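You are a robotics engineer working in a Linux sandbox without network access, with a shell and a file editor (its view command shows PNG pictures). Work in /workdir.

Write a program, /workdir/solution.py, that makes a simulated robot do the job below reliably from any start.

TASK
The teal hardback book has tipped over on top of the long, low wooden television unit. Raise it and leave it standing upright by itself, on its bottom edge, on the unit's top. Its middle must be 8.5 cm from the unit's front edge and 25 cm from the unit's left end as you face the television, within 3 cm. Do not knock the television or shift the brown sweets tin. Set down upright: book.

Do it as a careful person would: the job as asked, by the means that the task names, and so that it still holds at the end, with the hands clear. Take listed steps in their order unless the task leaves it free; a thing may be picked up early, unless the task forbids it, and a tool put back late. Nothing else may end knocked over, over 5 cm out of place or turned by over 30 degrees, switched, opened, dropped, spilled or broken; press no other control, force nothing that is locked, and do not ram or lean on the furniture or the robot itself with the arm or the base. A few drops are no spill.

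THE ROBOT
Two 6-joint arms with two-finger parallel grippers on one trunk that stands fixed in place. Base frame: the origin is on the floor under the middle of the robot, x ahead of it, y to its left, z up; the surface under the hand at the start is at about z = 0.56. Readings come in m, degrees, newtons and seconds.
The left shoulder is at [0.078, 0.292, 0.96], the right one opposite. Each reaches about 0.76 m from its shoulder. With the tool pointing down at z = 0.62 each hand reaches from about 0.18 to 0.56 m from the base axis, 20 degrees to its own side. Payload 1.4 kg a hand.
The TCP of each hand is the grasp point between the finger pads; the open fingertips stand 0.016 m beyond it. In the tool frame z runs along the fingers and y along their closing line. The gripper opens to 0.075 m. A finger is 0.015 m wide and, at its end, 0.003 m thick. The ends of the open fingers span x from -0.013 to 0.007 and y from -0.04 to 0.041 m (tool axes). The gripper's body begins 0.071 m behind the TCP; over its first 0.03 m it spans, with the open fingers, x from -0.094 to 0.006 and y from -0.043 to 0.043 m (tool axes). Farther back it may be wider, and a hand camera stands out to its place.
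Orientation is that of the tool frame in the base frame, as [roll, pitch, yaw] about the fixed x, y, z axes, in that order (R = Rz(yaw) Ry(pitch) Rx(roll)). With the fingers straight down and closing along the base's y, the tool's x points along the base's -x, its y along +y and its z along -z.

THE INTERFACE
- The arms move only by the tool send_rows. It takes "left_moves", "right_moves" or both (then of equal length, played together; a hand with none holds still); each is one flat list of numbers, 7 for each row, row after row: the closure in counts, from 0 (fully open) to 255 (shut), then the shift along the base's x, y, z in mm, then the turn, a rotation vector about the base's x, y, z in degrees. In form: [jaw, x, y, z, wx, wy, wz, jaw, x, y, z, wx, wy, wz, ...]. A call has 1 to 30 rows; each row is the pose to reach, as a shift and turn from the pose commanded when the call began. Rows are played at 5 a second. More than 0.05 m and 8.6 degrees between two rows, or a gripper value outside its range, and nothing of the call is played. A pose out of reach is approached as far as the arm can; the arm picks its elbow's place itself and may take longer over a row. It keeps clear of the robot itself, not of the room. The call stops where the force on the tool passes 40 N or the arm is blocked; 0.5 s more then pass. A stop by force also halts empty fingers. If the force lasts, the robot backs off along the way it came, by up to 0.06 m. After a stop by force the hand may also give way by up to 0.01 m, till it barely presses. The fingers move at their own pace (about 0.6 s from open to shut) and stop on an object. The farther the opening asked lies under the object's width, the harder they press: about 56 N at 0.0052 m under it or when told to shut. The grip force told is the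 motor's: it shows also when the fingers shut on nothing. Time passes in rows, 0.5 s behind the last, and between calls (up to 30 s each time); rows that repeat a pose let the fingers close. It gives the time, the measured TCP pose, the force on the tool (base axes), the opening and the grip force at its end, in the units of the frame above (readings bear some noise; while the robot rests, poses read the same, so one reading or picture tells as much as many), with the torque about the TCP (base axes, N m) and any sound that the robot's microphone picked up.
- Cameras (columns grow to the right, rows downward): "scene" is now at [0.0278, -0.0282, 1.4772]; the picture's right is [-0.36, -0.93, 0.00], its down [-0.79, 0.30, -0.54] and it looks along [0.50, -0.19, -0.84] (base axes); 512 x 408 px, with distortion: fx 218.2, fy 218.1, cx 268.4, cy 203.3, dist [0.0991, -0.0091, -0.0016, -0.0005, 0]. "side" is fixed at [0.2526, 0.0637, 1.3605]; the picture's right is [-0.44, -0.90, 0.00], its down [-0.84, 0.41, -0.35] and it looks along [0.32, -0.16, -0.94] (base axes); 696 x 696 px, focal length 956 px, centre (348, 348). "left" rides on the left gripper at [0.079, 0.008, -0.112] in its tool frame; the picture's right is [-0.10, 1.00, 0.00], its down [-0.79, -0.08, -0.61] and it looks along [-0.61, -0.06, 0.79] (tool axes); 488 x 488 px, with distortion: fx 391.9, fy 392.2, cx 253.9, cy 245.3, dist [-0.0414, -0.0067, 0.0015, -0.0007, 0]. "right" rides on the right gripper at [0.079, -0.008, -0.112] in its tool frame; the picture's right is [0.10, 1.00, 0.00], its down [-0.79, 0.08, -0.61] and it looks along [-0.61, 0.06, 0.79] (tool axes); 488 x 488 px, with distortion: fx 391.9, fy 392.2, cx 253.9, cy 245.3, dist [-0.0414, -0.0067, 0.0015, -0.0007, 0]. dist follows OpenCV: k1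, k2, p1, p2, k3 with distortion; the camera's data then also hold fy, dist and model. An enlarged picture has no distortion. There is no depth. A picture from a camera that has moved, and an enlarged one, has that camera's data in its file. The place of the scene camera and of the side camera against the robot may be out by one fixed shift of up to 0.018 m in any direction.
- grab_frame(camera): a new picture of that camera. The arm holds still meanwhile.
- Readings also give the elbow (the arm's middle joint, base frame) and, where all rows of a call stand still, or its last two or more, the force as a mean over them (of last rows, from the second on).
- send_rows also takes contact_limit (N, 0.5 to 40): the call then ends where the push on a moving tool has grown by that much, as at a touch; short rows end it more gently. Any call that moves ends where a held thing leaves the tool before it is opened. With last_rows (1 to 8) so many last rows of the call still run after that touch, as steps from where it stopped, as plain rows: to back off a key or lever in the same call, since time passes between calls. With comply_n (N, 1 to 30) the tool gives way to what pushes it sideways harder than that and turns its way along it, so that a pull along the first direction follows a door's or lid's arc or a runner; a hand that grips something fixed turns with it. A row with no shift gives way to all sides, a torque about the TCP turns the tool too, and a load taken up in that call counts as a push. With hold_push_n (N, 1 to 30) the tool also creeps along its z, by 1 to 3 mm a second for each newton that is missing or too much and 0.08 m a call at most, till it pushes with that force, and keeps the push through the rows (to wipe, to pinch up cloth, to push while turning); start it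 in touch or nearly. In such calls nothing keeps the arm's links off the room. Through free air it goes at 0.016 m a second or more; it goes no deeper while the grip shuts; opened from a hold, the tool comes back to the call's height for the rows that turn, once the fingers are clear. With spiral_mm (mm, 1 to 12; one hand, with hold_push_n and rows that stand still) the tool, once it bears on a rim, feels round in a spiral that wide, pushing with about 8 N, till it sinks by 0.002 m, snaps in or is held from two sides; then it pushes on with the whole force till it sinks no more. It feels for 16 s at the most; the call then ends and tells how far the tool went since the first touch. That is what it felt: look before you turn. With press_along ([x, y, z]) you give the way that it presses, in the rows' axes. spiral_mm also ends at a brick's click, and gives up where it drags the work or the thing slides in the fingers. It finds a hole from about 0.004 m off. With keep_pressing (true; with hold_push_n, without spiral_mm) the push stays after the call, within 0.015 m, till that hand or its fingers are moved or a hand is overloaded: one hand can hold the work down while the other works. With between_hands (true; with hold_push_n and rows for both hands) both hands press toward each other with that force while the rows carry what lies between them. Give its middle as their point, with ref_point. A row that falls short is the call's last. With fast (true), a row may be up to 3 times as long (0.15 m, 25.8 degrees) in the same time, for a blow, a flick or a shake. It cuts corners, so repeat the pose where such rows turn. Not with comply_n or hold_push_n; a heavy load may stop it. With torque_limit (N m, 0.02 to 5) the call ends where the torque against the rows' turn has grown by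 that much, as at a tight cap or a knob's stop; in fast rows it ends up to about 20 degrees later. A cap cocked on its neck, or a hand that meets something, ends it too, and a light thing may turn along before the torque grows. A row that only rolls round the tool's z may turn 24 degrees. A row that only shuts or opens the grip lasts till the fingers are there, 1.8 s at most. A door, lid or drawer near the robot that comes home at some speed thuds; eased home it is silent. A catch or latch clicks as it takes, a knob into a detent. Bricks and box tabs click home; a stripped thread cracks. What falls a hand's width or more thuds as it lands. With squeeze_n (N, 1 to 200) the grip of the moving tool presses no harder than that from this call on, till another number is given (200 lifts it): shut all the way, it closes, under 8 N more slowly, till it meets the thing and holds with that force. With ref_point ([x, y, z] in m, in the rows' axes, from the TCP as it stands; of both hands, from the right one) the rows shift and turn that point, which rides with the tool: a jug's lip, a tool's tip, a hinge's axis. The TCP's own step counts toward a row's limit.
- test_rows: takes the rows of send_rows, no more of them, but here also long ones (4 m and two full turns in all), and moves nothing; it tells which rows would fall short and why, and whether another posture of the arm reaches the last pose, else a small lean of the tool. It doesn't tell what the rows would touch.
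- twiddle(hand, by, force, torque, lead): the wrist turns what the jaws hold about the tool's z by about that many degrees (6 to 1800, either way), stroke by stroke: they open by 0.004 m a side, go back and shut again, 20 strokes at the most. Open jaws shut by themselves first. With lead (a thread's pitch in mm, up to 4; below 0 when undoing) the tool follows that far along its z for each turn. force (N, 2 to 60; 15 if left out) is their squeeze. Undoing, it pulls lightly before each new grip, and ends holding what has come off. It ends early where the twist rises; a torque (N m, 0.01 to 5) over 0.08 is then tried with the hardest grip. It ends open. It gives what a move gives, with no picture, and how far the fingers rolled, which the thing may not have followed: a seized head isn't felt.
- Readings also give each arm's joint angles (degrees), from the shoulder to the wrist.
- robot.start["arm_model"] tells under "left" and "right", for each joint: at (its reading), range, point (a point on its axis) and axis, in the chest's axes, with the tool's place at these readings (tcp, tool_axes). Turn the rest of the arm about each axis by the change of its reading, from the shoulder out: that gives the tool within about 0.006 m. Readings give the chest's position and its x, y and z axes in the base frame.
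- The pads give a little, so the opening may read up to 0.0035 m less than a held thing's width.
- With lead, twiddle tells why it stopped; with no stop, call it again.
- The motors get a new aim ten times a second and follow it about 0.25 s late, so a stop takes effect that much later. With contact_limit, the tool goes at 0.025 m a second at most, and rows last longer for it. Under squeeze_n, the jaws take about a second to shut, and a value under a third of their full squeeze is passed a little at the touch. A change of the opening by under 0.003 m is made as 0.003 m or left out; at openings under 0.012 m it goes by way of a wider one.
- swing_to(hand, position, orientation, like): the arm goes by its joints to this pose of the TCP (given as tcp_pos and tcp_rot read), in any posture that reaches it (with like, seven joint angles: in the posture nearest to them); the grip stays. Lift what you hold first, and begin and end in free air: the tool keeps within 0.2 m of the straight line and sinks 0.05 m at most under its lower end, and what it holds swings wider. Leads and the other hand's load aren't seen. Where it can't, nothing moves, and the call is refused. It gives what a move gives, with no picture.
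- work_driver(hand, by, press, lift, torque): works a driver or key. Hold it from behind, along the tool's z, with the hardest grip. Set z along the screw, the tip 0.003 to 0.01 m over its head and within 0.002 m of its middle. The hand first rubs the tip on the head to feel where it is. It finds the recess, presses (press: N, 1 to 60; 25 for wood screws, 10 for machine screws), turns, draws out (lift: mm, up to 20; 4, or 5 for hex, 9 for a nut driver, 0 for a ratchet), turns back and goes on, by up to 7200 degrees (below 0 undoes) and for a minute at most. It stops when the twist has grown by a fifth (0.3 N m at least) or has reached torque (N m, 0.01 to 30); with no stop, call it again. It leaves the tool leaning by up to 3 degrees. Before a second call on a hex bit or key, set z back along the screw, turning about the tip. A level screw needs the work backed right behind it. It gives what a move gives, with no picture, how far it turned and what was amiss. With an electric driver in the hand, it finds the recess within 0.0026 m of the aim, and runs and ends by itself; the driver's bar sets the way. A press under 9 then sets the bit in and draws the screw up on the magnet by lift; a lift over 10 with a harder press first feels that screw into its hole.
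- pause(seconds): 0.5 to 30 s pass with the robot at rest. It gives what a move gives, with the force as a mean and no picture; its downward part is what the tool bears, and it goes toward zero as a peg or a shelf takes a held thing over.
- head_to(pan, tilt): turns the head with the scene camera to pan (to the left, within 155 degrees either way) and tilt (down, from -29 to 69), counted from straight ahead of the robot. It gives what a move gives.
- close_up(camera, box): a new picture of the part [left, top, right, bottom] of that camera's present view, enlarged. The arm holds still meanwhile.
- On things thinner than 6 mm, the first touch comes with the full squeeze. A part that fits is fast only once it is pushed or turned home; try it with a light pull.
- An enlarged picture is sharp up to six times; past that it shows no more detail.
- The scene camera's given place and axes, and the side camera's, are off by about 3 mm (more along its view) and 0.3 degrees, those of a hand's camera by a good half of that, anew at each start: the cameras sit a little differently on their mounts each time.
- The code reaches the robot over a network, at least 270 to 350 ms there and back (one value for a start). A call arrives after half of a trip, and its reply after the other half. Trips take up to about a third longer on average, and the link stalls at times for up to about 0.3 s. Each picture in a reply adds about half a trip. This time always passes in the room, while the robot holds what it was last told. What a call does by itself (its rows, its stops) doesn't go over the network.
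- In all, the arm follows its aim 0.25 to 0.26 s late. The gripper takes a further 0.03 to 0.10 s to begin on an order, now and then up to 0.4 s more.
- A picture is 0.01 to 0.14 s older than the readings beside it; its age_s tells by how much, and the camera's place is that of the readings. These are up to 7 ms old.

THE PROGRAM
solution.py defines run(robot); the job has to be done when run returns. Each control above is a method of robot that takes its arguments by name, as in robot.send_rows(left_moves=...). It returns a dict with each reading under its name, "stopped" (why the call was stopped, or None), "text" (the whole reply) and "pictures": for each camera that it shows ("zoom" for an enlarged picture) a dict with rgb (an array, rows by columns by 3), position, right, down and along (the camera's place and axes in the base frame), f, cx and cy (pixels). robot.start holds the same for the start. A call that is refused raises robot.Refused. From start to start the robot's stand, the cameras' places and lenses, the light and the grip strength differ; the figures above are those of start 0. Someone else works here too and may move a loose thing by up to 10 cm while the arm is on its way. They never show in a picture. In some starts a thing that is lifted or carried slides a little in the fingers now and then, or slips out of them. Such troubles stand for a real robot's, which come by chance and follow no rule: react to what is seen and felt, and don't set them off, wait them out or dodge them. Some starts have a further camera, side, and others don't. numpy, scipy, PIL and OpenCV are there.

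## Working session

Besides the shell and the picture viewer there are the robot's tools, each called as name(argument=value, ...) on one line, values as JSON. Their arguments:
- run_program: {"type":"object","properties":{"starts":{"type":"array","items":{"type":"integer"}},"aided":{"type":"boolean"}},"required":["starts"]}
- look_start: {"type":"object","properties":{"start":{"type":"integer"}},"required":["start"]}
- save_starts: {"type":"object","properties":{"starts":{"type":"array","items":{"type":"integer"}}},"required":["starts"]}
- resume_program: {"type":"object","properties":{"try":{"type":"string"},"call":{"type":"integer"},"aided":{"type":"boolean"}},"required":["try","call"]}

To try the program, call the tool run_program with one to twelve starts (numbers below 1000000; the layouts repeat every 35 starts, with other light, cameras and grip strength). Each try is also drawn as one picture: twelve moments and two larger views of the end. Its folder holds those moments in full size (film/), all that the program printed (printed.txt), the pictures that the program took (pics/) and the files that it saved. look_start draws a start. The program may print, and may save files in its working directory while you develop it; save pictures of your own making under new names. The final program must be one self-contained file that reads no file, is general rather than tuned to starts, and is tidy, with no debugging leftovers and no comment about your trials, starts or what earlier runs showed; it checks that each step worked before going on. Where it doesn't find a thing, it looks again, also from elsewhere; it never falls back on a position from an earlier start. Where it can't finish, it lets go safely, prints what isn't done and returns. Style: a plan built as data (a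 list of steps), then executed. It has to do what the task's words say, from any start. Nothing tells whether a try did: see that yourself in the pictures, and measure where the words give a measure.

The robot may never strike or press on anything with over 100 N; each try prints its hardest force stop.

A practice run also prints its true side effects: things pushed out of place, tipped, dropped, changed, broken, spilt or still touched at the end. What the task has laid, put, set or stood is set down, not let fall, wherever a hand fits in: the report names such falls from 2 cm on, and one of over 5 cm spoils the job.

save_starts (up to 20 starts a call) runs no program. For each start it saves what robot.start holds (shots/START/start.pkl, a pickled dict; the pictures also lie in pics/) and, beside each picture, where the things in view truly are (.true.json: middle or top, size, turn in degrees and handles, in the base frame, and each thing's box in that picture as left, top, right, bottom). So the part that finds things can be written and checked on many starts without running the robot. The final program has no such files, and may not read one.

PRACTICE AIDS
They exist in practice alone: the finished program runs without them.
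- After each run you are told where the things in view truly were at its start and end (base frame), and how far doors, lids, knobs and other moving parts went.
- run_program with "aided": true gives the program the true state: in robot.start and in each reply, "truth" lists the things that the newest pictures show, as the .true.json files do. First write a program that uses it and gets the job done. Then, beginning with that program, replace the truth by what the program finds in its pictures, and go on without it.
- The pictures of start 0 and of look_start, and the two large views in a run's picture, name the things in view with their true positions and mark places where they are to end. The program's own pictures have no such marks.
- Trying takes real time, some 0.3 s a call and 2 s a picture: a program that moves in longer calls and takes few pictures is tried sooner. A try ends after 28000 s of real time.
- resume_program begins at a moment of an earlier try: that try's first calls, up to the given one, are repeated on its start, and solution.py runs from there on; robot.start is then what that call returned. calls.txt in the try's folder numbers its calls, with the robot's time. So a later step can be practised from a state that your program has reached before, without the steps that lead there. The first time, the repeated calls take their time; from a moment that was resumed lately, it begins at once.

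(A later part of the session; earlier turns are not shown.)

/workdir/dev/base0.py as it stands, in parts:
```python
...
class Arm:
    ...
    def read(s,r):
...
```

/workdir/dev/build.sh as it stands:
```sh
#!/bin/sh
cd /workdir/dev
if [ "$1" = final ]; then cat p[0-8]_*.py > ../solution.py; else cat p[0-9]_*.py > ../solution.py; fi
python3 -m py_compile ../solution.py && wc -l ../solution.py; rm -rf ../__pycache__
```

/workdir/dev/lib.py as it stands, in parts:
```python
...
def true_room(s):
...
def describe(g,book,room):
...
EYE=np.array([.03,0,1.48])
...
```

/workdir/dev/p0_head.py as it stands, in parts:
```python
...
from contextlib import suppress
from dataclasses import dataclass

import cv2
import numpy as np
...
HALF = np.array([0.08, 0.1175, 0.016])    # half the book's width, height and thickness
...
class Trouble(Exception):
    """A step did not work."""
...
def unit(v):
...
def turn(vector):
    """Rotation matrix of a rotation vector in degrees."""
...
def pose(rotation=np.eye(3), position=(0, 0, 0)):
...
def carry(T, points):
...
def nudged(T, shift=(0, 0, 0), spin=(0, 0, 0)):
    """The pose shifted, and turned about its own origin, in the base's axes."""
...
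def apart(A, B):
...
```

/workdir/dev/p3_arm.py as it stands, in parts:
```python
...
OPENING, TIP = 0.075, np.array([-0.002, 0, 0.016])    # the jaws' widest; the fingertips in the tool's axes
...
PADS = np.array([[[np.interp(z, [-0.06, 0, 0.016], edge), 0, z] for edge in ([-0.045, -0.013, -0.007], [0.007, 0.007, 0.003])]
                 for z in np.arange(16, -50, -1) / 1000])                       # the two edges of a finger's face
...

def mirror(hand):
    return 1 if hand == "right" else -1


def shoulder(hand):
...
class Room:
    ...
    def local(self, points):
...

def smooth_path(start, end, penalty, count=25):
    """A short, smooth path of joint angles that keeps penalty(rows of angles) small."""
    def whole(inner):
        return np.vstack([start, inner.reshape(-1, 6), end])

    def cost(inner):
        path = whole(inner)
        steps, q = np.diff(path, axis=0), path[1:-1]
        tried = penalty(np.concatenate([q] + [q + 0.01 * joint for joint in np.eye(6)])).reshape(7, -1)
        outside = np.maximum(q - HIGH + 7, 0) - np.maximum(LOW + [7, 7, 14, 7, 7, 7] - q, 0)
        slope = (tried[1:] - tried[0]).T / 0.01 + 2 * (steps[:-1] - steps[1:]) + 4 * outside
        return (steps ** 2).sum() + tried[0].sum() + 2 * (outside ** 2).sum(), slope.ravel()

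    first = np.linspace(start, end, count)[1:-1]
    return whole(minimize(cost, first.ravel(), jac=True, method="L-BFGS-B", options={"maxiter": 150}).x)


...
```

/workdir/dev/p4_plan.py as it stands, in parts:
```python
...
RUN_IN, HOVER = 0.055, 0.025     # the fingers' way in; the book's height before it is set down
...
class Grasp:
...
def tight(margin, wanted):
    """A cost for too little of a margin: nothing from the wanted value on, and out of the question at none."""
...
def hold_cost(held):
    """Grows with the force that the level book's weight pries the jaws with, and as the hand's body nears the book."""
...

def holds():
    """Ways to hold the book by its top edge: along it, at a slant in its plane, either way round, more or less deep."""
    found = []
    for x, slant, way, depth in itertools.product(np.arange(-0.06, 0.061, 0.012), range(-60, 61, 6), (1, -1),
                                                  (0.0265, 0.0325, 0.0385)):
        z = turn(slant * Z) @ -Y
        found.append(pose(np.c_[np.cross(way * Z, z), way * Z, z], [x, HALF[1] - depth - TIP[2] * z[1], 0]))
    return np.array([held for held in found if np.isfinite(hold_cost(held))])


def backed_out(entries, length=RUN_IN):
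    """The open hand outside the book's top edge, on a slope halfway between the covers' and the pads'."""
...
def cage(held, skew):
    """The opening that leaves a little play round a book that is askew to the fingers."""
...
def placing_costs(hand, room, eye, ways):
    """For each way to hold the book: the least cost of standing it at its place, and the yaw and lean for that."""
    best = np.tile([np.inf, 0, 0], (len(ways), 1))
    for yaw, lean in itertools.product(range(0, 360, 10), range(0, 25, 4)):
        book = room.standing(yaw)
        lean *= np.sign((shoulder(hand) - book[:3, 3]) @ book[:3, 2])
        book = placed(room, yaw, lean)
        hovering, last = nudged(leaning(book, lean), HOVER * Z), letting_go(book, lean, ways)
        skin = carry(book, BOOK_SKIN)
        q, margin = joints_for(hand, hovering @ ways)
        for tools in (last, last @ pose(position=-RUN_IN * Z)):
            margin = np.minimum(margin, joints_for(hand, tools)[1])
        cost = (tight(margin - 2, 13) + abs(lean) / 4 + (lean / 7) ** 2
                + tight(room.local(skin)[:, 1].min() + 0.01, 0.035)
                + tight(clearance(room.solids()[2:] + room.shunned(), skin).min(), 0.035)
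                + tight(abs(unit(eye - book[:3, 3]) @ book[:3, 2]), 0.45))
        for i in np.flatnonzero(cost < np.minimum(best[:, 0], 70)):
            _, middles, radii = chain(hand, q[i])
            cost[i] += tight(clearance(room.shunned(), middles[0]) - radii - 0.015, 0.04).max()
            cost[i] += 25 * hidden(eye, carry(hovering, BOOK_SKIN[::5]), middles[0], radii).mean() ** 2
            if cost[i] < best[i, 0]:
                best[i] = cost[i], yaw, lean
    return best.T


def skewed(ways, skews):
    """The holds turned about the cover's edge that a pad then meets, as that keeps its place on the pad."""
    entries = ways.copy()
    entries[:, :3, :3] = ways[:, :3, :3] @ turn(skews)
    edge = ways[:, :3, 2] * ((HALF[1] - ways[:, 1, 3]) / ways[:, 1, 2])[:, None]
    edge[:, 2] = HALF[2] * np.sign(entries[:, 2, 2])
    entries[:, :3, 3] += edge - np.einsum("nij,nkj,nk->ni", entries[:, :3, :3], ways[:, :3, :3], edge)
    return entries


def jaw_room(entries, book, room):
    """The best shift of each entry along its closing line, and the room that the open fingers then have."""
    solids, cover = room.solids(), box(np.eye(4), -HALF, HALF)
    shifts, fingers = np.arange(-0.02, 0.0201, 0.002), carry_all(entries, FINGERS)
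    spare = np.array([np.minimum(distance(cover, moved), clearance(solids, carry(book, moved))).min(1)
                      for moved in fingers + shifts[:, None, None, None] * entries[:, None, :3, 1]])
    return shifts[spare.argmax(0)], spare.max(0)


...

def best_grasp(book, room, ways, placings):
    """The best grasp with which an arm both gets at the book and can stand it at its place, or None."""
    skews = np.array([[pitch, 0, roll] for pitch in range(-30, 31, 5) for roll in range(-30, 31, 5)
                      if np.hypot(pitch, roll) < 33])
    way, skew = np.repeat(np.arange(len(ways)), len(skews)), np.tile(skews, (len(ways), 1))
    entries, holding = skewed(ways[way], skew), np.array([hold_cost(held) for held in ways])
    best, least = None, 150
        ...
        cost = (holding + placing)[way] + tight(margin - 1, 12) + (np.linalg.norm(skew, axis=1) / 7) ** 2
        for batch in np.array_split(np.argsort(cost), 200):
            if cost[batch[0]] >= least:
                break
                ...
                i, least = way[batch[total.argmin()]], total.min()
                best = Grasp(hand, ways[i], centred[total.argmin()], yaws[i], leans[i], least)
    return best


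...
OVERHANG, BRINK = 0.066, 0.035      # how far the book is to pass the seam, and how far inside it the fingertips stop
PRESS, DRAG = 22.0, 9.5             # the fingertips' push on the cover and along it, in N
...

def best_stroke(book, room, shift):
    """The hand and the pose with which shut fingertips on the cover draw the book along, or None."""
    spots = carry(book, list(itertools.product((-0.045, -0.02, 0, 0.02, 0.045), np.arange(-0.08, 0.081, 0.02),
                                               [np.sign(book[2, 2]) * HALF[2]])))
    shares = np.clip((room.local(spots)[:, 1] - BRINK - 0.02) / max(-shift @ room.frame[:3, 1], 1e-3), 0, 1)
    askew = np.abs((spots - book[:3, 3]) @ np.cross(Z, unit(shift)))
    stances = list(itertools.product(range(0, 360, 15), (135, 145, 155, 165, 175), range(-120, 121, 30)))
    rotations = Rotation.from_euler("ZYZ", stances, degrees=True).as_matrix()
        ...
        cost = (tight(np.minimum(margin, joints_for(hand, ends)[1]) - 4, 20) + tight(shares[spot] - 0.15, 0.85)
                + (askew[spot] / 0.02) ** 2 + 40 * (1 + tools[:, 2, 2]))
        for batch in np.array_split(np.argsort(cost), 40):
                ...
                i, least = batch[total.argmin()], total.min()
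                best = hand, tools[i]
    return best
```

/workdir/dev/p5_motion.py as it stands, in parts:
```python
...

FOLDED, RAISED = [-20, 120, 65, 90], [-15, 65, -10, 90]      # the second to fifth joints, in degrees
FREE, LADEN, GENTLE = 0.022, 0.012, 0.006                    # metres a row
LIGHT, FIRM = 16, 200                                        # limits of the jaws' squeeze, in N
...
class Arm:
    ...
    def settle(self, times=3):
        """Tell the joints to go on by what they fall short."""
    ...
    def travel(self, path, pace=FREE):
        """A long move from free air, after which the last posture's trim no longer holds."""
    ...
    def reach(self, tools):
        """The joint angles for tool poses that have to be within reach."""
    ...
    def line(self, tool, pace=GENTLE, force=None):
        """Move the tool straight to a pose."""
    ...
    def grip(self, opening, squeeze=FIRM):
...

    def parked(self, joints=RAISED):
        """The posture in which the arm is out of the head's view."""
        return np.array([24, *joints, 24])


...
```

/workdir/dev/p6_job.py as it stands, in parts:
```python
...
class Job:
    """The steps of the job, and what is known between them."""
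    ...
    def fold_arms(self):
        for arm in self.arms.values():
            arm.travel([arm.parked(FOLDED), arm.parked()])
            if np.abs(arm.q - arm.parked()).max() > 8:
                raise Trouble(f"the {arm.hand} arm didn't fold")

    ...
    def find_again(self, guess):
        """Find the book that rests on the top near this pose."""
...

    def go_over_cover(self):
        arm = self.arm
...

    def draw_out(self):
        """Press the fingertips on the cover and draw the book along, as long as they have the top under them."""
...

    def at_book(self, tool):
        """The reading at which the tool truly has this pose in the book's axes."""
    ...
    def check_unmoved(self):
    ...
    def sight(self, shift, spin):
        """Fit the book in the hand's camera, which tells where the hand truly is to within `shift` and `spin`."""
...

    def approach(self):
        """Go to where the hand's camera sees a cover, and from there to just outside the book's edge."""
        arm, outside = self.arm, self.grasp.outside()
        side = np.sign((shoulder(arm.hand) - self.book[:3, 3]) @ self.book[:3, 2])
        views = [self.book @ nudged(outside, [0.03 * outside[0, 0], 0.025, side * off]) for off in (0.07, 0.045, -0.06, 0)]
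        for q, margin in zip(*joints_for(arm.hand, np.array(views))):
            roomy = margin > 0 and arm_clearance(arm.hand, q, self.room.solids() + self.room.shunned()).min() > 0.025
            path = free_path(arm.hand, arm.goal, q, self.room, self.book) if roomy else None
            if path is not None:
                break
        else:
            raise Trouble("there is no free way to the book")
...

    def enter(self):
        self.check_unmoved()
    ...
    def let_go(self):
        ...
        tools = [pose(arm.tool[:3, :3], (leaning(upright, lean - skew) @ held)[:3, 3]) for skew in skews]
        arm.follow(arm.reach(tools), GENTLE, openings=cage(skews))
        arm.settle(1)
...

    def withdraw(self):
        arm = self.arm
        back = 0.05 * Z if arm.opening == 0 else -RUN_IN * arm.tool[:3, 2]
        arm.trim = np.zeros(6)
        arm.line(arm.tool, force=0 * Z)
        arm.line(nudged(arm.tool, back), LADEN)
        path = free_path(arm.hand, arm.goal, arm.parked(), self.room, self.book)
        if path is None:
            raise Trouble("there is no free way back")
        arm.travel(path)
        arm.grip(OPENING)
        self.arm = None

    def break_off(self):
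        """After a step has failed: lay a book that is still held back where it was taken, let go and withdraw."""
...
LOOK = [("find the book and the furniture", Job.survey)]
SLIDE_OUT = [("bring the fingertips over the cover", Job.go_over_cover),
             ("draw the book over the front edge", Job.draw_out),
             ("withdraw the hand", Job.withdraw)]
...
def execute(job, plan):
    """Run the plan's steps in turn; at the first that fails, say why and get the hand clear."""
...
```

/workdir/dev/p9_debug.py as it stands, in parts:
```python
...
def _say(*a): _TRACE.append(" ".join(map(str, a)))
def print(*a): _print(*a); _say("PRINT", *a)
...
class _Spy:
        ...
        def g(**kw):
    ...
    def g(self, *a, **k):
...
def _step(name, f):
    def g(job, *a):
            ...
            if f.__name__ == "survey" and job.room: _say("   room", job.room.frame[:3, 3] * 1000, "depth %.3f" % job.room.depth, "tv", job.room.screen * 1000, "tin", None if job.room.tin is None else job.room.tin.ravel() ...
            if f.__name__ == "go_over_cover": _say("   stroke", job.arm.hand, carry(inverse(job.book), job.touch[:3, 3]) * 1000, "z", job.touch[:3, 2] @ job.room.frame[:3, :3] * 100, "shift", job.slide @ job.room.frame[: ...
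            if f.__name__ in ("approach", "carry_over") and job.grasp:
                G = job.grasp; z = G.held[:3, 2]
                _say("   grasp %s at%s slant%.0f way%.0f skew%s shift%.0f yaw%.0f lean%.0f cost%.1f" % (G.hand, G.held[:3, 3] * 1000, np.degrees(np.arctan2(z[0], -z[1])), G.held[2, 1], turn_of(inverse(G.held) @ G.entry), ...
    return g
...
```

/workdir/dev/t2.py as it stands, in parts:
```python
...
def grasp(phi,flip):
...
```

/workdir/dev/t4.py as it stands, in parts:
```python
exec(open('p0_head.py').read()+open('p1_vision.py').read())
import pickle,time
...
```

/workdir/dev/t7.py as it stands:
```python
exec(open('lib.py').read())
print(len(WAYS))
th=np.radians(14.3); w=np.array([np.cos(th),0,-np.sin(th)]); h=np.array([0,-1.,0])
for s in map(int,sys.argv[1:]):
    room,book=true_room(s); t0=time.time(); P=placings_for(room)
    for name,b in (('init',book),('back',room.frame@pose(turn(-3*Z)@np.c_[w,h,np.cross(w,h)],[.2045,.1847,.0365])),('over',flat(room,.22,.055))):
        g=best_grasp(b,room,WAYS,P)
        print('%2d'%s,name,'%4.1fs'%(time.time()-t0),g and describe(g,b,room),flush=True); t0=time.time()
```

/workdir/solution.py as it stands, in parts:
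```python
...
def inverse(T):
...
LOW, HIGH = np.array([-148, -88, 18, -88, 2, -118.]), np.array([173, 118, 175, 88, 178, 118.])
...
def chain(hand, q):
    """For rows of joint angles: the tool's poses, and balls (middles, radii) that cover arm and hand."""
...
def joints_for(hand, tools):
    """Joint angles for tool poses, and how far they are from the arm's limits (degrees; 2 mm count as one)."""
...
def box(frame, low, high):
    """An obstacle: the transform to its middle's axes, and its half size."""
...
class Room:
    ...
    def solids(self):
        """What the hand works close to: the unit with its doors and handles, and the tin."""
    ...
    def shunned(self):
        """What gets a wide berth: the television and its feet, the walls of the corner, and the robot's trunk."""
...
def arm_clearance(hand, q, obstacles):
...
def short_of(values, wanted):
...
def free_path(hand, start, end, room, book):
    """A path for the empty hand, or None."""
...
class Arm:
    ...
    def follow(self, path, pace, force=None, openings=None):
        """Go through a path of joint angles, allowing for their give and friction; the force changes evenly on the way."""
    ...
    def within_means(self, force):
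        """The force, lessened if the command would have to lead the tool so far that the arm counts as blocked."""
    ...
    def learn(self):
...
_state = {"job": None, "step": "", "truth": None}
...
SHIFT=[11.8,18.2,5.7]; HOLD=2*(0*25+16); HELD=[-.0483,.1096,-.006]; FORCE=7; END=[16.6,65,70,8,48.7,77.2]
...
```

```bash
cd /workdir/dev && python3 - <<'E'
s=open('p3_arm.py').read()
a=s.index('PADS ='); b=s.index('def mirror')
s=s[:a]+'''PADS = np.array([[np.interp(z, [-0.06, 0, 0.016], edge), 0, z] for z in np.arange(16, -50, -1) / 1000
                 for edge in ([-0.045, -0.013, -0.007], [0.007, 0.007, 0.003])])   # the two edges of a finger's face
FINGERS = np.array([[x, side * (OPENING / 2 + y), z] for x, _, z in PADS if round(1000 * z) % 8 == 0
                    for side in (1, -1) for y in (0, np.interp(z, [-0.018, 0.016], [0.022, 0.003]))])


'''+s[b:]
open('p3_arm.py','w').write(s)
E
(python3 t7.py 0 3 5 8 10 > a.txt & python3 t7.py 12 16 24 28 33 > b.txt; wait); cat a.txt b.txt
```

```text
1136
 0 init 18.5s l x -48 slant  18 way  1 skew -20   0 depth 27 hc  5 room 11 pick 28 yaw  40 lean  4 place 12 cost 32.6
 0 back 15.3s l x -24 slant   6 way  1 skew -30  10 depth 27 hc  5 room  4 pick 27 yaw  30 lean 12 place 13 cost 71.7
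 0 over  8.6s l x -36 slant  18 way  1 skew -30  -0 depth 27 hc  4 room  8 pick 27 yaw  40 lean  4 place 11 cost 48.7
 3 init 12.3s r x -60 slant -18 way  1 skew -25   5 depth 38 hc  6 room 10 pick 16 yaw  10 lean  0 place 56 cost 34.9
 3 back  6.6s r x -48 slant -12 way  1 skew -25   5 depth 32 hc  6 room  6 pick 19 yaw  10 lean  0 place 60 cost 37.7
 3 over  5.4s r x -12 slant -36 way  1 skew -20  10 depth 31 hc  1 room  9 pick 18 yaw  10 lean  0 place 28 cost 35.6
 5 init 19.7s l x -48 slant  12 way  1 skew -25   5 depth 27 hc  6 room 10 pick 26 yaw  30 lean 20 place 10 cost 57.6
 5 back 10.3s None
 5 over 11.3s l x  60 slant -42 way  1 skew -30  10 depth 31 hc  8 room  6 pick 15 yaw 240 lean -0 place 18 cost 59.5
 8 init 17.0s l x -48 slant  12 way  1 skew -25  -0 depth 27 hc  6 room 12 pick 26 yaw  40 lean 12 place 12 cost 45.3
 8 back 11.5s None
 8 over  8.9s l x -24 slant  12 way  1 skew -30   0 depth 27 hc  4 room  9 pick 25 yaw  40 lean 12 place  9 cost 57.2
10 init 14.6s l x -48 slant  12 way  1 skew -25  -0 depth 27 hc  6 room 12 pick 27 yaw  40 lean 12 place 14 cost 42.0
10 back 11.7s l x  -0 slant  18 way -1 skew  25 -20 depth 26 hc  8 room  2 pick  5 yaw 180 lean-16 place 10 cost103.8
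10 over  7.2s l x -12 slant   6 way  1 skew -30   0 depth 33 hc  1 room  8 pick 26 yaw  30 lean 16 place 13 cost 52.7
1136
12 init 19.1s l x -36 slant   6 way  1 skew -30  10 depth 27 hc  6 room  8 pick 24 yaw  40 lean 20 place  8 cost 73.5
12 back  5.9s None
12 over 10.1s l x  60 slant -48 way  1 skew -30  10 depth 25 hc 11 room  7 pick 15 yaw 240 lean -0 place 16 cost 60.9
16 init 16.0s l x -48 slant  18 way  1 skew -20   0 depth 27 hc  5 room 11 pick 27 yaw  40 lean  8 place 12 cost 36.3
16 back 14.3s l x -36 slant  18 way -1 skew  25 -20 depth 26 hc  8 room  6 pick  5 yaw  50 lean 12 place 13 cost 81.2
16 over  8.9s l x -36 slant  18 way  1 skew -30  -0 depth 27 hc  4 room  8 pick 26 yaw  40 lean  8 place 11 cost 52.5
24 init  7.5s l x -48 slant  36 way  1 skew -15   0 depth 40 hc  4 room 11 pick 23 yaw  10 lean  0 place 35 cost 13.0
24 back  4.5s l x -60 slant  36 way  1 skew -15   5 depth 34 hc  8 room  9 pick 21 yaw  10 lean  0 place 32 cost 22.8
24 over  7.0s l x -24 slant  24 way  1 skew -25  -5 depth 27 hc  2 room 11 pick 23 yaw  10 lean  0 place 43 cost 33.7
28 init 17.7s l x -48 slant   6 way  1 skew -30   0 depth 27 hc  8 room 10 pick 25 yaw  30 lean 24 place 11 cost 68.3
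28 back  6.2s None
28 over 10.1s l x  48 slant -42 way  1 skew -30  10 depth 25 hc  5 room  6 pick 16 yaw 250 lean -0 place 19 cost 60.8
33 init 18.5s l x -36 slant   6 way  1 skew -30   5 depth 27 hc  6 room  9 pick 24 yaw  30 lean 24 place 11 cost 67.2
33 back  7.0s None
33 over  9.7s l x  60 slant -48 way  1 skew -30  10 depth 25 hc 11 room  7 pick 14 yaw 240 lean -0 place 18 cost 60.7
```

```bash
cd /workdir/dev && cat > t18.py <<'E'
exec(open('lib.py').read())
th=np.radians(14.3); w=np.array([np.cos(th),0,-np.sin(th)]); h=np.array([0,-1.,0])
for s in map(int,sys.argv[1:]):
    room,book=true_room(s); back=room.frame@pose(turn(-3*Z)@np.c_[w,h,np.cross(w,h)],[.2045,.1847,.0365])
    print(s,room.local(shoulder('left')),room.local(shoulder('right')))
    W=[]
    for way in (1,-1):
      for slant in range(-48,49,12):
        z=turn(slant*Z)@-Y; W.append(pose(np.c_[np.cross(way*Z,z),way*Z,z],[-.048,HALF[1]-.03-TIP[2]*z[1],0]))
    W=np.array(W)
    for hand in ('left','right'):
      P=placing_costs(hand,room,EYE,W)
      for i,H in enumerate(W):
        gs=[best_grasp(b,room,W[i:i+1],{hand:np.zeros((3,1))}) for b in (book,back)]
        print(hand[0],'way',H[2,1],'slant %4.0f'%np.degrees(np.arctan2(H[0,2],-H[1,2])),'hc%5.1f'%hold_cost(H),'place',P[:,i].round(),'|',' | '.join(describe(g,b,room)[24:66]+' c%.0f'%g.cost if g else '-' for g,b in zip(gs,(book,back))))
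E
sed -i 's/np.array_split(np.argsort(cost), 200)/np.array_split(np.argsort(cost), len(cost) \/\/ 500 + 1)/' p4_plan.py; python3 t18.py 8 28
```

```text
8 [ 0.4   -0.496  0.4  ] [ 0.804 -0.052  0.4  ]
l way 1.0 slant  -48 hc  inf place [  4. 270.  -0.] | - | -
l way 1.0 slant  -36 hc 15.3 place [17.  0. 20.] | - | -
l way 1.0 slant  -24 hc 10.5 place [18. 10. 20.] |  skew -30   0 depth 29 hc 10 room  8 pick  c53 | -
l way 1.0 slant  -12 hc  7.6 place [14. 30. 20.] |  skew -25   5 depth 30 hc  8 room  9 pick  c43 | -
l way 1.0 slant    0 hc  5.8 place [13. 30. 20.] |  skew -25   0 depth 30 hc  6 room 11 pick  c37 | -
l way 1.0 slant   12 hc  4.2 place [ 8. 40. 12.] |  skew -25  -0 depth 30 hc  4 room 11 pick  c38 | -
l way 1.0 slant   24 hc  4.3 place [ 6. 40. 12.] |  skew -25  20 depth 31 hc  4 room  5 pick  c60 | -
l way 1.0 slant   36 hc  6.0 place [ 6. 40. 12.] | - | -
l way 1.0 slant   48 hc  4.0 place [ 6. 40. 12.] | - | -
l way -1.0 slant  -48 hc  inf place [ 21. 220.  -8.] | - | -
l way -1.0 slant  -36 hc  inf place [ 20. 210. -20.] | - | -
l way -1.0 slant  -24 hc  9.9 place [ 20. 210. -20.] | - | -
l way -1.0 slant  -12 hc  8.3 place [20.  0. 20.] | - | -
l way -1.0 slant    0 hc  8.0 place [21. 20. 24.] |  skew  25 -15 depth 30 hc  8 room  8 pick  c51 | -
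l way -1.0 slant   12 hc  6.5 place [18. 20. 20.] |  skew  20 -25 depth 30 hc  7 room  7 pick  c56 | -
l way -1.0 slant   24 hc  6.0 place [ 5. 90.  0.] | - | -
l way -1.0 slant   36 hc  4.1 place [ 2. 60.  0.] | - | -
l way -1.0 slant   48 hc  3.7 place [ 2. 50.  0.] | - | -
r way 1.0 slant  -48 hc  inf place [ 1. 20.  0.] | - | -
r way 1.0 slant  -36 hc 15.3 place [4. 0. 4.] | - | -
r way 1.0 slant  -24 hc 10.5 place [12. 40. 16.] | - | -
r way 1.0 slant  -12 hc  7.6 place [18. 90. 12.] | - | -
r way 1.0 slant    0 hc  5.8 place [ 18. 100.   8.] | - | -
r way 1.0 slant   12 hc  4.2 place [21. 90. 12.] | - | -
r way 1.0 slant   24 hc  4.3 place [ 24. 100.   8.] | - | -
r way 1.0 slant   36 hc  6.0 place [ 23. 100.   4.] | - | -
r way 1.0 slant   48 hc  4.0 place [ 22. 100.   4.] | - | -
r way -1.0 slant  -48 hc  inf place [ 20. 270. -12.] | - | -
r way -1.0 slant  -36 hc  inf place [ 20. 270. -12.] | - | -
r way -1.0 slant  -24 hc  9.9 place [14. 60. 12.] | - | -
r way -1.0 slant  -12 hc  8.3 place [12. 60. 12.] | - | -
r way -1.0 slant    0 hc  8.0 place [15. 90. 16.] | - | -
r way -1.0 slant   12 hc  6.5 place [  6. 200.  -8.] | - | -
r way -1.0 slant   24 hc  6.0 place [  2. 180.  -0.] | - | -
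r way -1.0 slant   36 hc  4.1 place [  2. 180.  -0.] | - | -
r way -1.0 slant   48 hc  3.7 place [  4. 180.  -0.] | - | -
28 [ 0.361 -0.543  0.4  ] [ 0.742 -0.079  0.4  ]
l way 1.0 slant  -48 hc  inf place [ 25. 330.  20.] | - | -
l way 1.0 slant  -36 hc 15.3 place [ 38. 340.  24.] | - | -
l way 1.0 slant  -24 hc 10.5 place [inf  0.  0.] | - | -
l way 1.0 slant  -12 hc  7.6 place [38. 30. 24.] |  skew -30  10 depth 30 hc  8 room  8 pick  c54 | -
l way 1.0 slant    0 hc  5.8 place [23. 30. 24.] |  skew -30   0 depth 30 hc  6 room 10 pick  c46 | -
l way 1.0 slant   12 hc  4.2 place [20. 30. 24.] |  skew -30  10 depth 30 hc  4 room  6 pick  c57 | -
l way 1.0 slant   24 hc  4.3 place [16. 40. 16.] | - | -
l way 1.0 slant   36 hc  6.0 place [14. 40. 16.] | - | -
l way 1.0 slant   48 hc  4.0 place [13. 40. 12.] | - | -
l way -1.0 slant  -48 hc  inf place [inf  0.  0.] | - | -
l way -1.0 slant  -36 hc  inf place [ 45. 210. -24.] | - | -
l way -1.0 slant  -24 hc  9.9 place [ 45. 350.  24.] | - | -
l way -1.0 slant  -12 hc  8.3 place [inf  0.  0.] | - | -
l way -1.0 slant    0 hc  8.0 place [inf  0.  0.] | - | -
l way -1.0 slant   12 hc  6.5 place [ 36. 160. -24.] |  skew  25 -20 depth 30 hc  7 room  7 pick  c59 | -
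l way -1.0 slant   24 hc  6.0 place [ 22. 150. -20.] | - | -
l way -1.0 slant   36 hc  4.1 place [ 3. 80.  0.] | - | -
l way -1.0 slant   48 hc  3.7 place [ 1. 60.  0.] | - | -
r way 1.0 slant  -48 hc  inf place [ 0. 50.  0.] | - | -
r way 1.0 slant  -36 hc 15.3 place [0. 0. 0.] | - | -
r way 1.0 slant  -24 hc 10.5 place [ 2. 10.  4.] | - | -
r way 1.0 slant  -12 hc  7.6 place [ 5. 50.  8.] | - | -
r way 1.0 slant    0 hc  5.8 place [ 8. 90.  0.] | - | -
r way 1.0 slant   12 hc  4.2 place [ 8. 80.  4.] | - | -
r way 1.0 slant   24 hc  4.3 place [16. 90.  0.] | - | -
r way 1.0 slant   36 hc  6.0 place [19. 90.  0.] | - | -
r way 1.0 slant   48 hc  4.0 place [27. 90.  0.] | - | -
r way -1.0 slant  -48 hc  inf place [  8. 270.  -0.] | - | -
r way -1.0 slant  -36 hc  inf place [  8. 270.  -0.] | - | -
r way -1.0 slant  -24 hc  9.9 place [ 3. 50.  0.] | - | -
r way -1.0 slant  -12 hc  8.3 place [ 4. 50.  0.] | - | -
r way -1.0 slant    0 hc  8.0 place [  5. 210.  -8.] | - | -
r way -1.0 slant   12 hc  6.5 place [  1. 180.  -0.] | - | -
r way -1.0 slant   24 hc  6.0 place [  1. 180.  -0.] | - | -
r way -1.0 slant   36 hc  4.1 place [  1. 180.  -0.] | - | -
r way -1.0 slant   48 hc  3.7 place [  3. 170.  -0.] | - | -
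```

```bash
cd /workdir/dev && python3 - <<'E'
s=open('p0_head.py').read()
s=s.replace('from dataclasses import dataclass\n','from dataclasses import dataclass\nfrom functools import cache\n')
open('p0_head.py','w').write(s)

s=open('p4_plan.py').read()
s=s.replace('def holds():','@cache\ndef holds():')
a=s.index('def skewed'); b=s.index('def jaw_room')
s=s[:a]+'''@cache
def ways_in():
    """The open hand askew round the book: which hold each pose leads to, the pose, and the cost of both.

    The hand is turned about the cover's edge that a pad then meets, as that edge keeps its place on the pad.
    """
    skews = [[pitch, 0, roll] for pitch in range(-30, 31, 5) for roll in range(-30, 31, 5) if np.hypot(pitch, roll) < 33]
    way, skew = np.repeat(np.arange(len(holds())), len(skews)), np.tile(skews, (len(holds()), 1))
    square, entries = holds()[way], holds()[way]
    entries[:, :3, :3] = square[:, :3, :3] @ turn(skew)
    edge = square[:, :3, 2] * ((HALF[1] - square[:, 1, 3]) / square[:, 1, 2])[:, None]
    edge[:, 2] = HALF[2] * np.sign(entries[:, 2, 2])
    entries[:, :3, 3] += edge - np.einsum("nij,nkj,nk->ni", entries[:, :3, :3], square[:, :3, :3], edge)
    return way, entries, np.array([hold_cost(held) for held in holds()])[way] + (np.linalg.norm(skew, axis=1) / 7) ** 2


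'''+s[b:]
a=s.index('def best_grasp'); b=s.index('        for batch in np.array_split(np.argsort(cost), len')
s=s[:a]+'''def best_grasp(book, room, placings, least=120):
    """The best grasp with which an arm both gets at the book and can stand it at its place, or None."""
    way, entries, holding = ways_in()
    best = None
    for hand, (placing, yaws, leans) in placings.items():
        margin = np.minimum(joints_for(hand, book @ entries)[1], joints_for(hand, book @ backed_out(entries))[1])
        cost = holding + placing[way] + tight(margin - 1, 12)
'''+s[b:]
s=s.replace('Grasp(hand, ways[i],','Grasp(hand, holds()[i],')
s=s.replace('''    return best


# ---------------------------------------------------------------- sliding''','''    return best


def viewpoint(grasp, book, room):
    """A posture near the grasp, well clear of everything, from which the hand's camera sees a cover."""
    outside = backed_out(grasp.entry)
    side = np.sign((shoulder(grasp.hand) - book[:3, 3]) @ book[:3, 2])
    wanted = book @ nudged(outside, [0.03 * outside[0, 0], 0.025, 0.06 * side])
    things = room.solids() + room.shunned() + [box(book, -HALF, HALF)]

    def cost(q):
        shift, spin = apart(chain(grasp.hand, q)[0][0], wanted)
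        return (shift / 0.02) ** 2 + (spin / 8) ** 2 + 1e5 * short_of(arm_clearance(grasp.hand, q, things), 0.04)[0]

    start = np.clip(joints_for(grasp.hand, book @ outside)[0], LOW + 3, HIGH - 3)
    return minimize(cost, start, bounds=np.c_[LOW + 3, HIGH - 3]).x


# ---------------------------------------------------------------- sliding''')
s=s.replace('''spots = carry(book, list(itertools.product((-0.045, -0.02, 0, 0.02, 0.045),''','''spots = carry(book, list(itertools.product((-0.05, -0.025, 0, 0.025, 0.05),''')
s=s.replace('''    askew = np.abs((spots - book[:3, 3]) @ np.cross(Z, unit(shift)))
''','''    askew, uphill = (spots - book[:3, 3]) @ np.cross(Z, unit(shift)), spots[:, 2] - spots[:, 2].min()
''')
s=s.replace('''+ (askew[spot] / 0.02) ** 2 + 40''','''+ (askew[spot] / 0.02) ** 2 + 1500 * uphill[spot] + 40''')
open('p4_plan.py','w').write(s)

s=open('p6_job.py').read()
a=s.index('    def approach'); b=s.index('    def enter')
s=s[:a]+'''    def approach(self):
        """Go to where the hand's camera sees a cover, and from there to just outside the book's edge."""
        self.go_to(viewpoint(self.grasp, self.book, self.room))
        self.check_unmoved()
        self.sight(0.015, 4)
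        self.go_to(self.arm.reach(self.at_book(backed_out(self.grasp.entry, RUN_IN + 0.012))), LADEN)
        self.sight(0.005, 1.5)
        self.arm.line(self.at_book(backed_out(self.grasp.entry)))
        self.arm.settle()

'''+s[b:]
a=s.index('    def go_over_cover'); b=s.index('    def draw_out')
s=s[:a]+'''    def go_to(self, q, pace=FREE):
        path = free_path(self.arm.hand, self.arm.goal, q, self.room, self.book)
        if path is None:
            raise Trouble("there is no free way for the hand")
        self.arm.travel(path, pace)

    def go_over_cover(self):
        self.arm.grip(0)
        self.go_to(self.arm.reach(nudged(self.touch, 0.04 * Z)))
        self.check_unmoved()

'''+s[b:]
a=s.index('    def withdraw'); b=s.index('    def break_off')
s=s[:a]+'''    def withdraw(self):
        arm = self.arm
        if not arm.is_parked():
            back = 0.05 * Z if arm.opening == 0 else -RUN_IN * arm.tool[:3, 2]
            arm.trim = np.zeros(6)
            arm.line(arm.tool, force=0 * Z)
            arm.line(nudged(arm.tool, back), LADEN)
            self.go_to(RAISED)
        arm.grip(OPENING)
        self.arm = None

'''+s[b:]
s=s.replace('''            arm.travel([arm.parked(FOLDED), arm.parked()])
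            if np.abs(arm.q - arm.parked()).max() > 8:
''','''            arm.travel([FOLDED, RAISED])
            if not arm.is_parked():
''')
s=s.replace('cage(skews)','cage(held, skews)')
open('p6_job.py','w').write(s)
s=open('p5_motion.py').read()
s=s.replace('''FOLDED, RAISED = [-20, 120, 65, 90], [-15, 65, -10, 90]      # the second to fifth joints, in degrees
''','''FOLDED = np.array([24, -20, 120, 65, 90, 24.])               # joint angles with the hand drawn in
RAISED = np.array([24, -15, 65, -10, 90, 24.])               # and with it out of the head's view
''')
s=s.replace('''    def parked(self, joints=RAISED):
        """The posture in which the arm is out of the head's view."""
        return np.array([24, *joints, 24])
''','''    def is_parked(self):
        return np.abs(self.q - RAISED).max() < 8
''')
open('p5_motion.py','w').write(s)
E
sed -i 's/best_grasp(b,room,WAYS,P)/best_grasp(b,room,P)/' t7.py
cat > e5.py <<'E'
def _exp(robot):
    job = Job(robot); _state["job"] = job
    execute(job, LOOK)
    shift = job.room.frame[:3, :3] @ SHIFT
    hand, job.touch = best_stroke(job.book, job.room, shift)
    job.arm, job.slide = job.arms[hand], shift
    execute(job, SLIDE_OUT); execute(job, LOOK); job.check_unmoved()
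_run = _exp
E
./build.sh; echo "SHIFT=[0,-.08,0]" >> ../solution.py; cat e5.py >> ../solution.py
```

```text
1440 ../solution.py
```

resume_program(try="020_start16", call=18, aided=true)

```text
start 16: the program ran to its end; ended at 123 s after 24 calls; force stops 0; side effects: none; picture: runs/024_start16/film.png
truly, at the start (base frame, m): book middle [0.645, 0.06, 0.6], turned 48.0 degrees; television middle [0.335, -0.45, 0.8], turned -132.0 degrees; television cord middle [0.642, -0.333, 0.592]; television plug middle [0.785, -0.251, 0.78], turned -132.0 degrees
truly, at the end (base frame, m): book middle [0.674, -0.019, 0.595], turned 45.0 degrees
truly, parts that move: toy cupboard left door turns from 0 (shut) to 100 (open) degrees: 0 at the start, 0 to 0 on the way, 0 at the end; toy cupboard right door turns from 0 (shut) to 100 (open) degrees: 0 at the start, 0 to 0 on the way, 0 at the end
Could not draw the book over the front edge: the book doesn't follow the fingertips.
```

```bash
cd /workdir && cut -c1-250 runs/024_start16/trace.txt; cd dev; python3 show.py 024_start16 all 500
```

```text
* find the book and the furniture (call 0)
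   #6 measure c[204.2 184.6  36.9] up[-14.3   0.8 -75.7] yaw-3 low0.0 sup[0.98, 1.0] TRUE [0.674, -0.019, 0.595] yaw45.0 tilt90 z[0.56, 0.629]
   room [662.2 246.  554.7] depth 0.421 tv [392.4 195.8] tin [ 34.  108.5 142.  191.5]
* bring the fingertips over the cover (call 6)
     #7 r q[ 24.  -14.7  65.1  -9.9  90.2  24. ] e[ 0.3  0.   0.   0.   0.4 -0.6] mm[ 0.1 -0.  -0. ] deg0.4 w0.0 F[0. 0. 0.] R[ 0 -2 -3]
     #9 r q[ 29.   73.4  73.9   1.4 106.8  84.1] e[ 0.2 -0.7  1.1 -0.2  0.8 -0.1] mm[-2.6 -1.7  1.2] deg0.8 w0.0 F[0. 0. 0.] R[-6 -4  5]
   #10 check_unmoved c[204.2 184.6  36.9] up[-14.3   0.8 -75.7] yaw-3 low0.0 sup[0.83, 1.0] TRUE [0.674, -0.019, 0.595] yaw45.0 tilt90 z[0.56, 0.629] tin [0.734, 0.092, 0.577]
   stroke right [ 52.6  68.5 -29.5] z [-38.5  42.5 -81.9] shift [  0. -80.   0.]
* draw the book over the front edge (call 10)
     #11 r q[ 29.   80.5  69.   -1.4 106.5  84.1] e[ 0.2 -0.8  1.1 -0.7  0.5 -0.1] mm[-0.6  0.5  3.7] deg0.6 w0.0 F[0. 0. 0.] R[-5 -2  2]
     #12 r q[ 29.2  81.5  71.8   1.9 106.8  83.3] e[ 0.2  1.   2.8  3.3  0.3 -0.8] mm[-34.9 -18.3 -29.9] deg7.4 w0.0 F[-0.   0.  -7.2] R[-2 -2  6]
     #13 r q[ 29.3  80.3  73.4  -0.1 107.3  83.4] e[ 0.1 -1.2  1.6 -2.   0.5  0.1] mm[4.1 1.7 7.5] deg1.7 w0.0 F[ -0.    0.  -14.4] R[ 1  0 18]
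PRINT Could not draw the book over the front edge: the book doesn't follow the fingertips.
     #14 r q[ 29.4  80.6  74.5  -0.4 107.8  83.2] e[ 0.1  0.3  1.1 -0.3  0.5 -0.2] mm[-7.7 -5.  -7.6] deg1.3 w0.0 F[0. 0. 0.] R[ 3  2 -4]
     #15 r q[ 29.5  71.   82.1   1.6 108.2  83.1] e[ 0.1 -0.4  1.4 -1.1  0.4 -0.1] mm[-3.5 -2.3 -1.5] deg0.4 w0.0 F[0. 0. 0.] R[ 2  2 -2]
     #17 r q[ 23.9 -14.9  64.  -10.4  89.9  23.8] e[-0.1  0.1 -1.  -0.4 -0.1 -0.2] mm[-5.7 -2.9  6.5] deg1.3 w0.0 F[0. 0. 0.] R[ 0  0 -3]
     #18 r q[ 24.  -15.1  64.1 -10.5  89.8  23.3] e[ 0.  -0.1 -0.9 -0.5 -0.2 -0.7] mm[-7.4 -3.2  7.1] deg1.7 w75.0 F[0. 0. 0.] R[1 0 2]
* find the book and the furniture (call 18)
   #23 measure c[204.  184.6  36.7] up[-14.3   0.7 -75.7] yaw-3 low0.1 sup[0.97, 1.0] TRUE [0.674, -0.019, 0.595] yaw45.0 tilt90 z[0.56, 0.629]
   room [662.2 246.  554.7] depth 0.421 tv [392.4 195.8] tin [ 34.  108.5 142.  191.5]
   #24 check_unmoved c[204.  184.6  36.7] up[-14.3   0.7 -75.7] yaw-3 low0.1 sup[0.98, 1.0] TRUE [0.674, -0.019, 0.595] yaw45.0 tilt90 z[0.56, 0.629]
```

View /workdir/dev/m1.png

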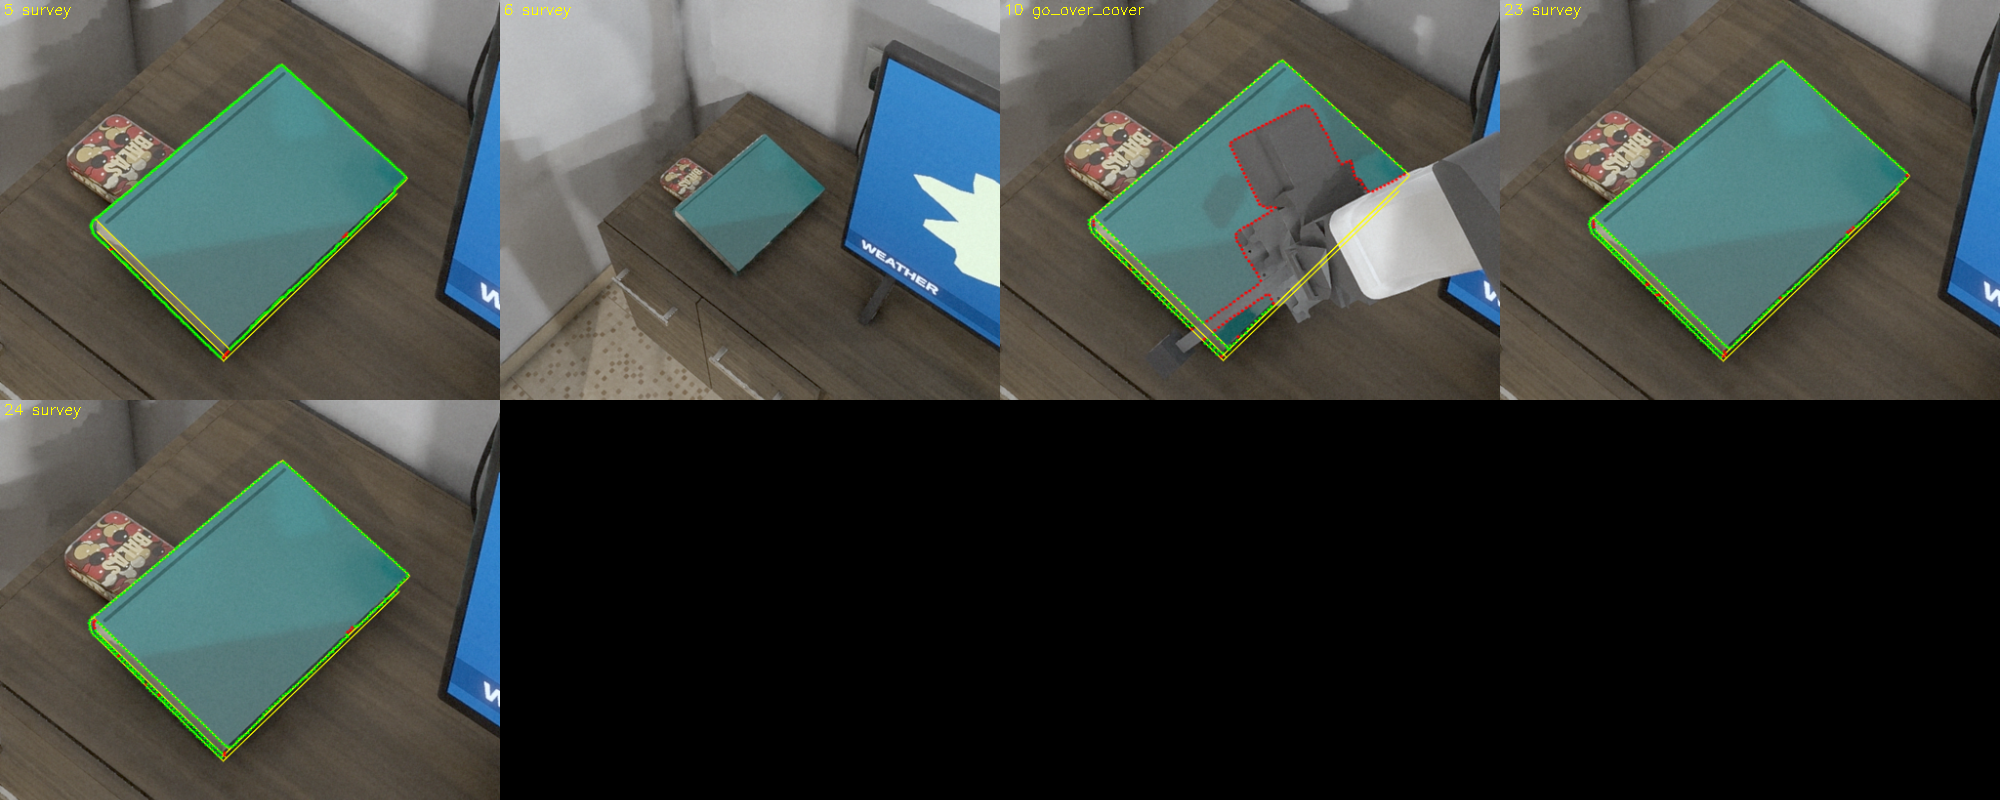

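```bash
cd /workdir/dev && python3 - <<'E'
s=open('p4_plan.py').read()
a=s.index('def viewpoint'); b=s.index('# ---------------------------------------------------------------- sliding')
s=s[:a]+s[b:]
s=s.replace('best = hand, tools[i]','best = hand, inverse(book) @ tools[i]')
s=s.replace('"""The hand and the pose with which shut','"""The hand and its pose (book\'s axes) with which shut')
open('p4_plan.py','w').write(s)
s=open('p3_arm.py').read()
s=s.replace('def smooth_path(','''def roomy_posture(hand, tool, room, book):
    """The joint angles that come nearest to the tool's pose while well clear of everything."""
    things = room.solids() + room.shunned() + [box(book, -HALF, HALF)]

    def cost(q):
        shift, spin = apart(chain(hand, q)[0][0], tool)
        return (shift / 0.02) ** 2 + (spin / 8) ** 2 + 1e5 * short_of(arm_clearance(hand, q, things), 0.04)[0]

    return minimize(cost, np.clip(joints_for(hand, tool)[0], LOW + 3, HIGH - 3), bounds=np.c_[LOW + 3, HIGH - 3]).x


def smooth_path(''')
open('p3_arm.py','w').write(s)
s=open('p6_job.py').read()
a=s.index('    def go_over_cover'); b=s.index('    def at_book')
s=s[:a]+s[b:]
a=s.index('    def approach'); b=s.index('        self.go_to(self.arm.reach(self.at_book(backed_out')
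s=s[:a]+'''    def look_from(self, tool):
        """Go near this pose in the book's axes, and see there where the book and the hand are."""
        self.go_to(roomy_posture(self.arm.hand, self.book @ tool, self.room, self.book))
        self.check_unmoved()
        self.sight(0.015, 4)

    def touch_cover(self):
        arm = self.arm
        self.look_from(self.touch @ pose(position=[0.04, 0, -0.11]))
        arm.grip(0)
        self.go_to(arm.reach(nudged(self.at_book(self.touch), 0.025 * Z)), LADEN)
        self.check_unmoved()
        arm.learn()
        arm.line(nudged(self.at_book(self.touch), -0.006 * Z))

    def draw_out(self):
        """Press the fingertips on the cover and draw the book along, as long as they have the top under them."""
        arm, way, start = self.arm, unit(self.slide), self.book[:3, 3]
        arm.point = TIP
        push = arm.within_means(DRAG * way - PRESS * Z)
        for share in (0.15, 0.4, 0.8):
            arm.line(arm.tool, LADEN, share * push * Z)
            if arm.tool[2, 3] < self.at_book(self.touch)[2, 3] - 0.025:
                raise Trouble("the fingertips have missed the cover")
        aim, moved = arm.tool, 0
        for _ in range(6):
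            tip = carry(arm.tool, TIP)
            stride = min(0.045, np.linalg.norm(self.slide) - moved, run_left(self.book, self.room, tip, way))
            if stride < 0.005:
                break
            aim = nudged(aim, stride * way + (arm.tool[2, 3] - aim[2, 3]) * Z)
            arm.line(aim, LADEN, push)
            self.find_again(nudged(self.book, 0.8 * stride * way))
            moved = (self.book[:3, 3] - start) @ way
        if moved < 0.005:
            raise Trouble("the book doesn't follow the fingertips")

    def approach(self):
        """Go to where the hand's camera sees a cover, and from there to just outside the book's edge."""
        outside = backed_out(self.grasp.entry)
        side = np.sign((shoulder(self.arm.hand) - self.book[:3, 3]) @ self.book[:3, 2])
        self.look_from(nudged(outside, [0.03 * outside[0, 0], 0.025, 0.06 * side]))
'''+s[b:]
s=s.replace("self.arm.line(self.at_book(backed_out(self.grasp.entry)))","self.arm.line(self.at_book(outside))")
s=s.replace('("bring the fingertips over the cover", Job.go_over_cover)','("put the fingertips on the cover", Job.touch_cover)')
open('p6_job.py','w').write(s)
s=open('p4_plan.py').read()
s=s.replace('def best_stroke','''def run_left(book, room, tip, way):
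    """How far fingertips may go this way and stay over the top, and on the cover even if the book doesn't follow."""
    runs = np.arange(0, 0.3, 0.002)
    spots = tip + np.outer(runs, way)
    on_cover = (np.abs(carry(inverse(book), spots)) < HALF - 0.01)[:, :2].all(1)
    return runs[np.argmin(on_cover & (room.local(spots)[:, 1] > BRINK))]


def best_stroke''')
open('p4_plan.py','w').write(s)
s=open('p9_debug.py').read()
s=s.replace('''if f.__name__ == "go_over_cover": _say("   stroke", job.arm.hand, carry(inverse(job.book), job.touch[:3, 3]) * 1000, "z", job.touch[:3, 2] @''','''if f.__name__ == "touch_cover": _say("   stroke", job.arm.hand, job.touch[:3, 3] * 1000, "z", (job.book @ job.touch)[:3, 2] @''')
s=s.replace('''shift%.0f yaw%.0f''','''depth%.0f yaw%.0f''').replace("G.entry[2, 3] * 1000","(HALF[1] - carry(G.held, TIP)[1]) * 1000")
open('p9_debug.py','w').write(s)
E
./build.sh; echo "SHIFT=[0,-.08,0]" >> ../solution.py; cat e5.py >> ../solution.py
```

```text
1454 ../solution.py
```

resume_program(try="020_start16", call=18, aided=true)

```text
start 16: the program ran to its end; ended at 145 s after 39 calls; force stops 0; side effects: none; picture: runs/025_start16/film.png
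truly, at the start (base frame, m): book middle [0.645, 0.06, 0.6], turned 48.0 degrees; television middle [0.335, -0.45, 0.8], turned -132.0 degrees; television cord middle [0.642, -0.333, 0.592]; television plug middle [0.785, -0.251, 0.78], turned -132.0 degrees
truly, at the end (base frame, m): book middle [0.633, 0.012, 0.594], turned 40.0 degrees; television rack top top [0.641, 0.082, 0.56], turned -132.0 degrees
truly, parts that move: toy cupboard right door turns from 0 (shut) to 100 (open) degrees: 0 at the start, 0 to 0 on the way, 0 at the end; toy cupboard left door turns from 0 (shut) to 100 (open) degrees: 0 at the start, 0 to 0 on the way, 0 at the end
```

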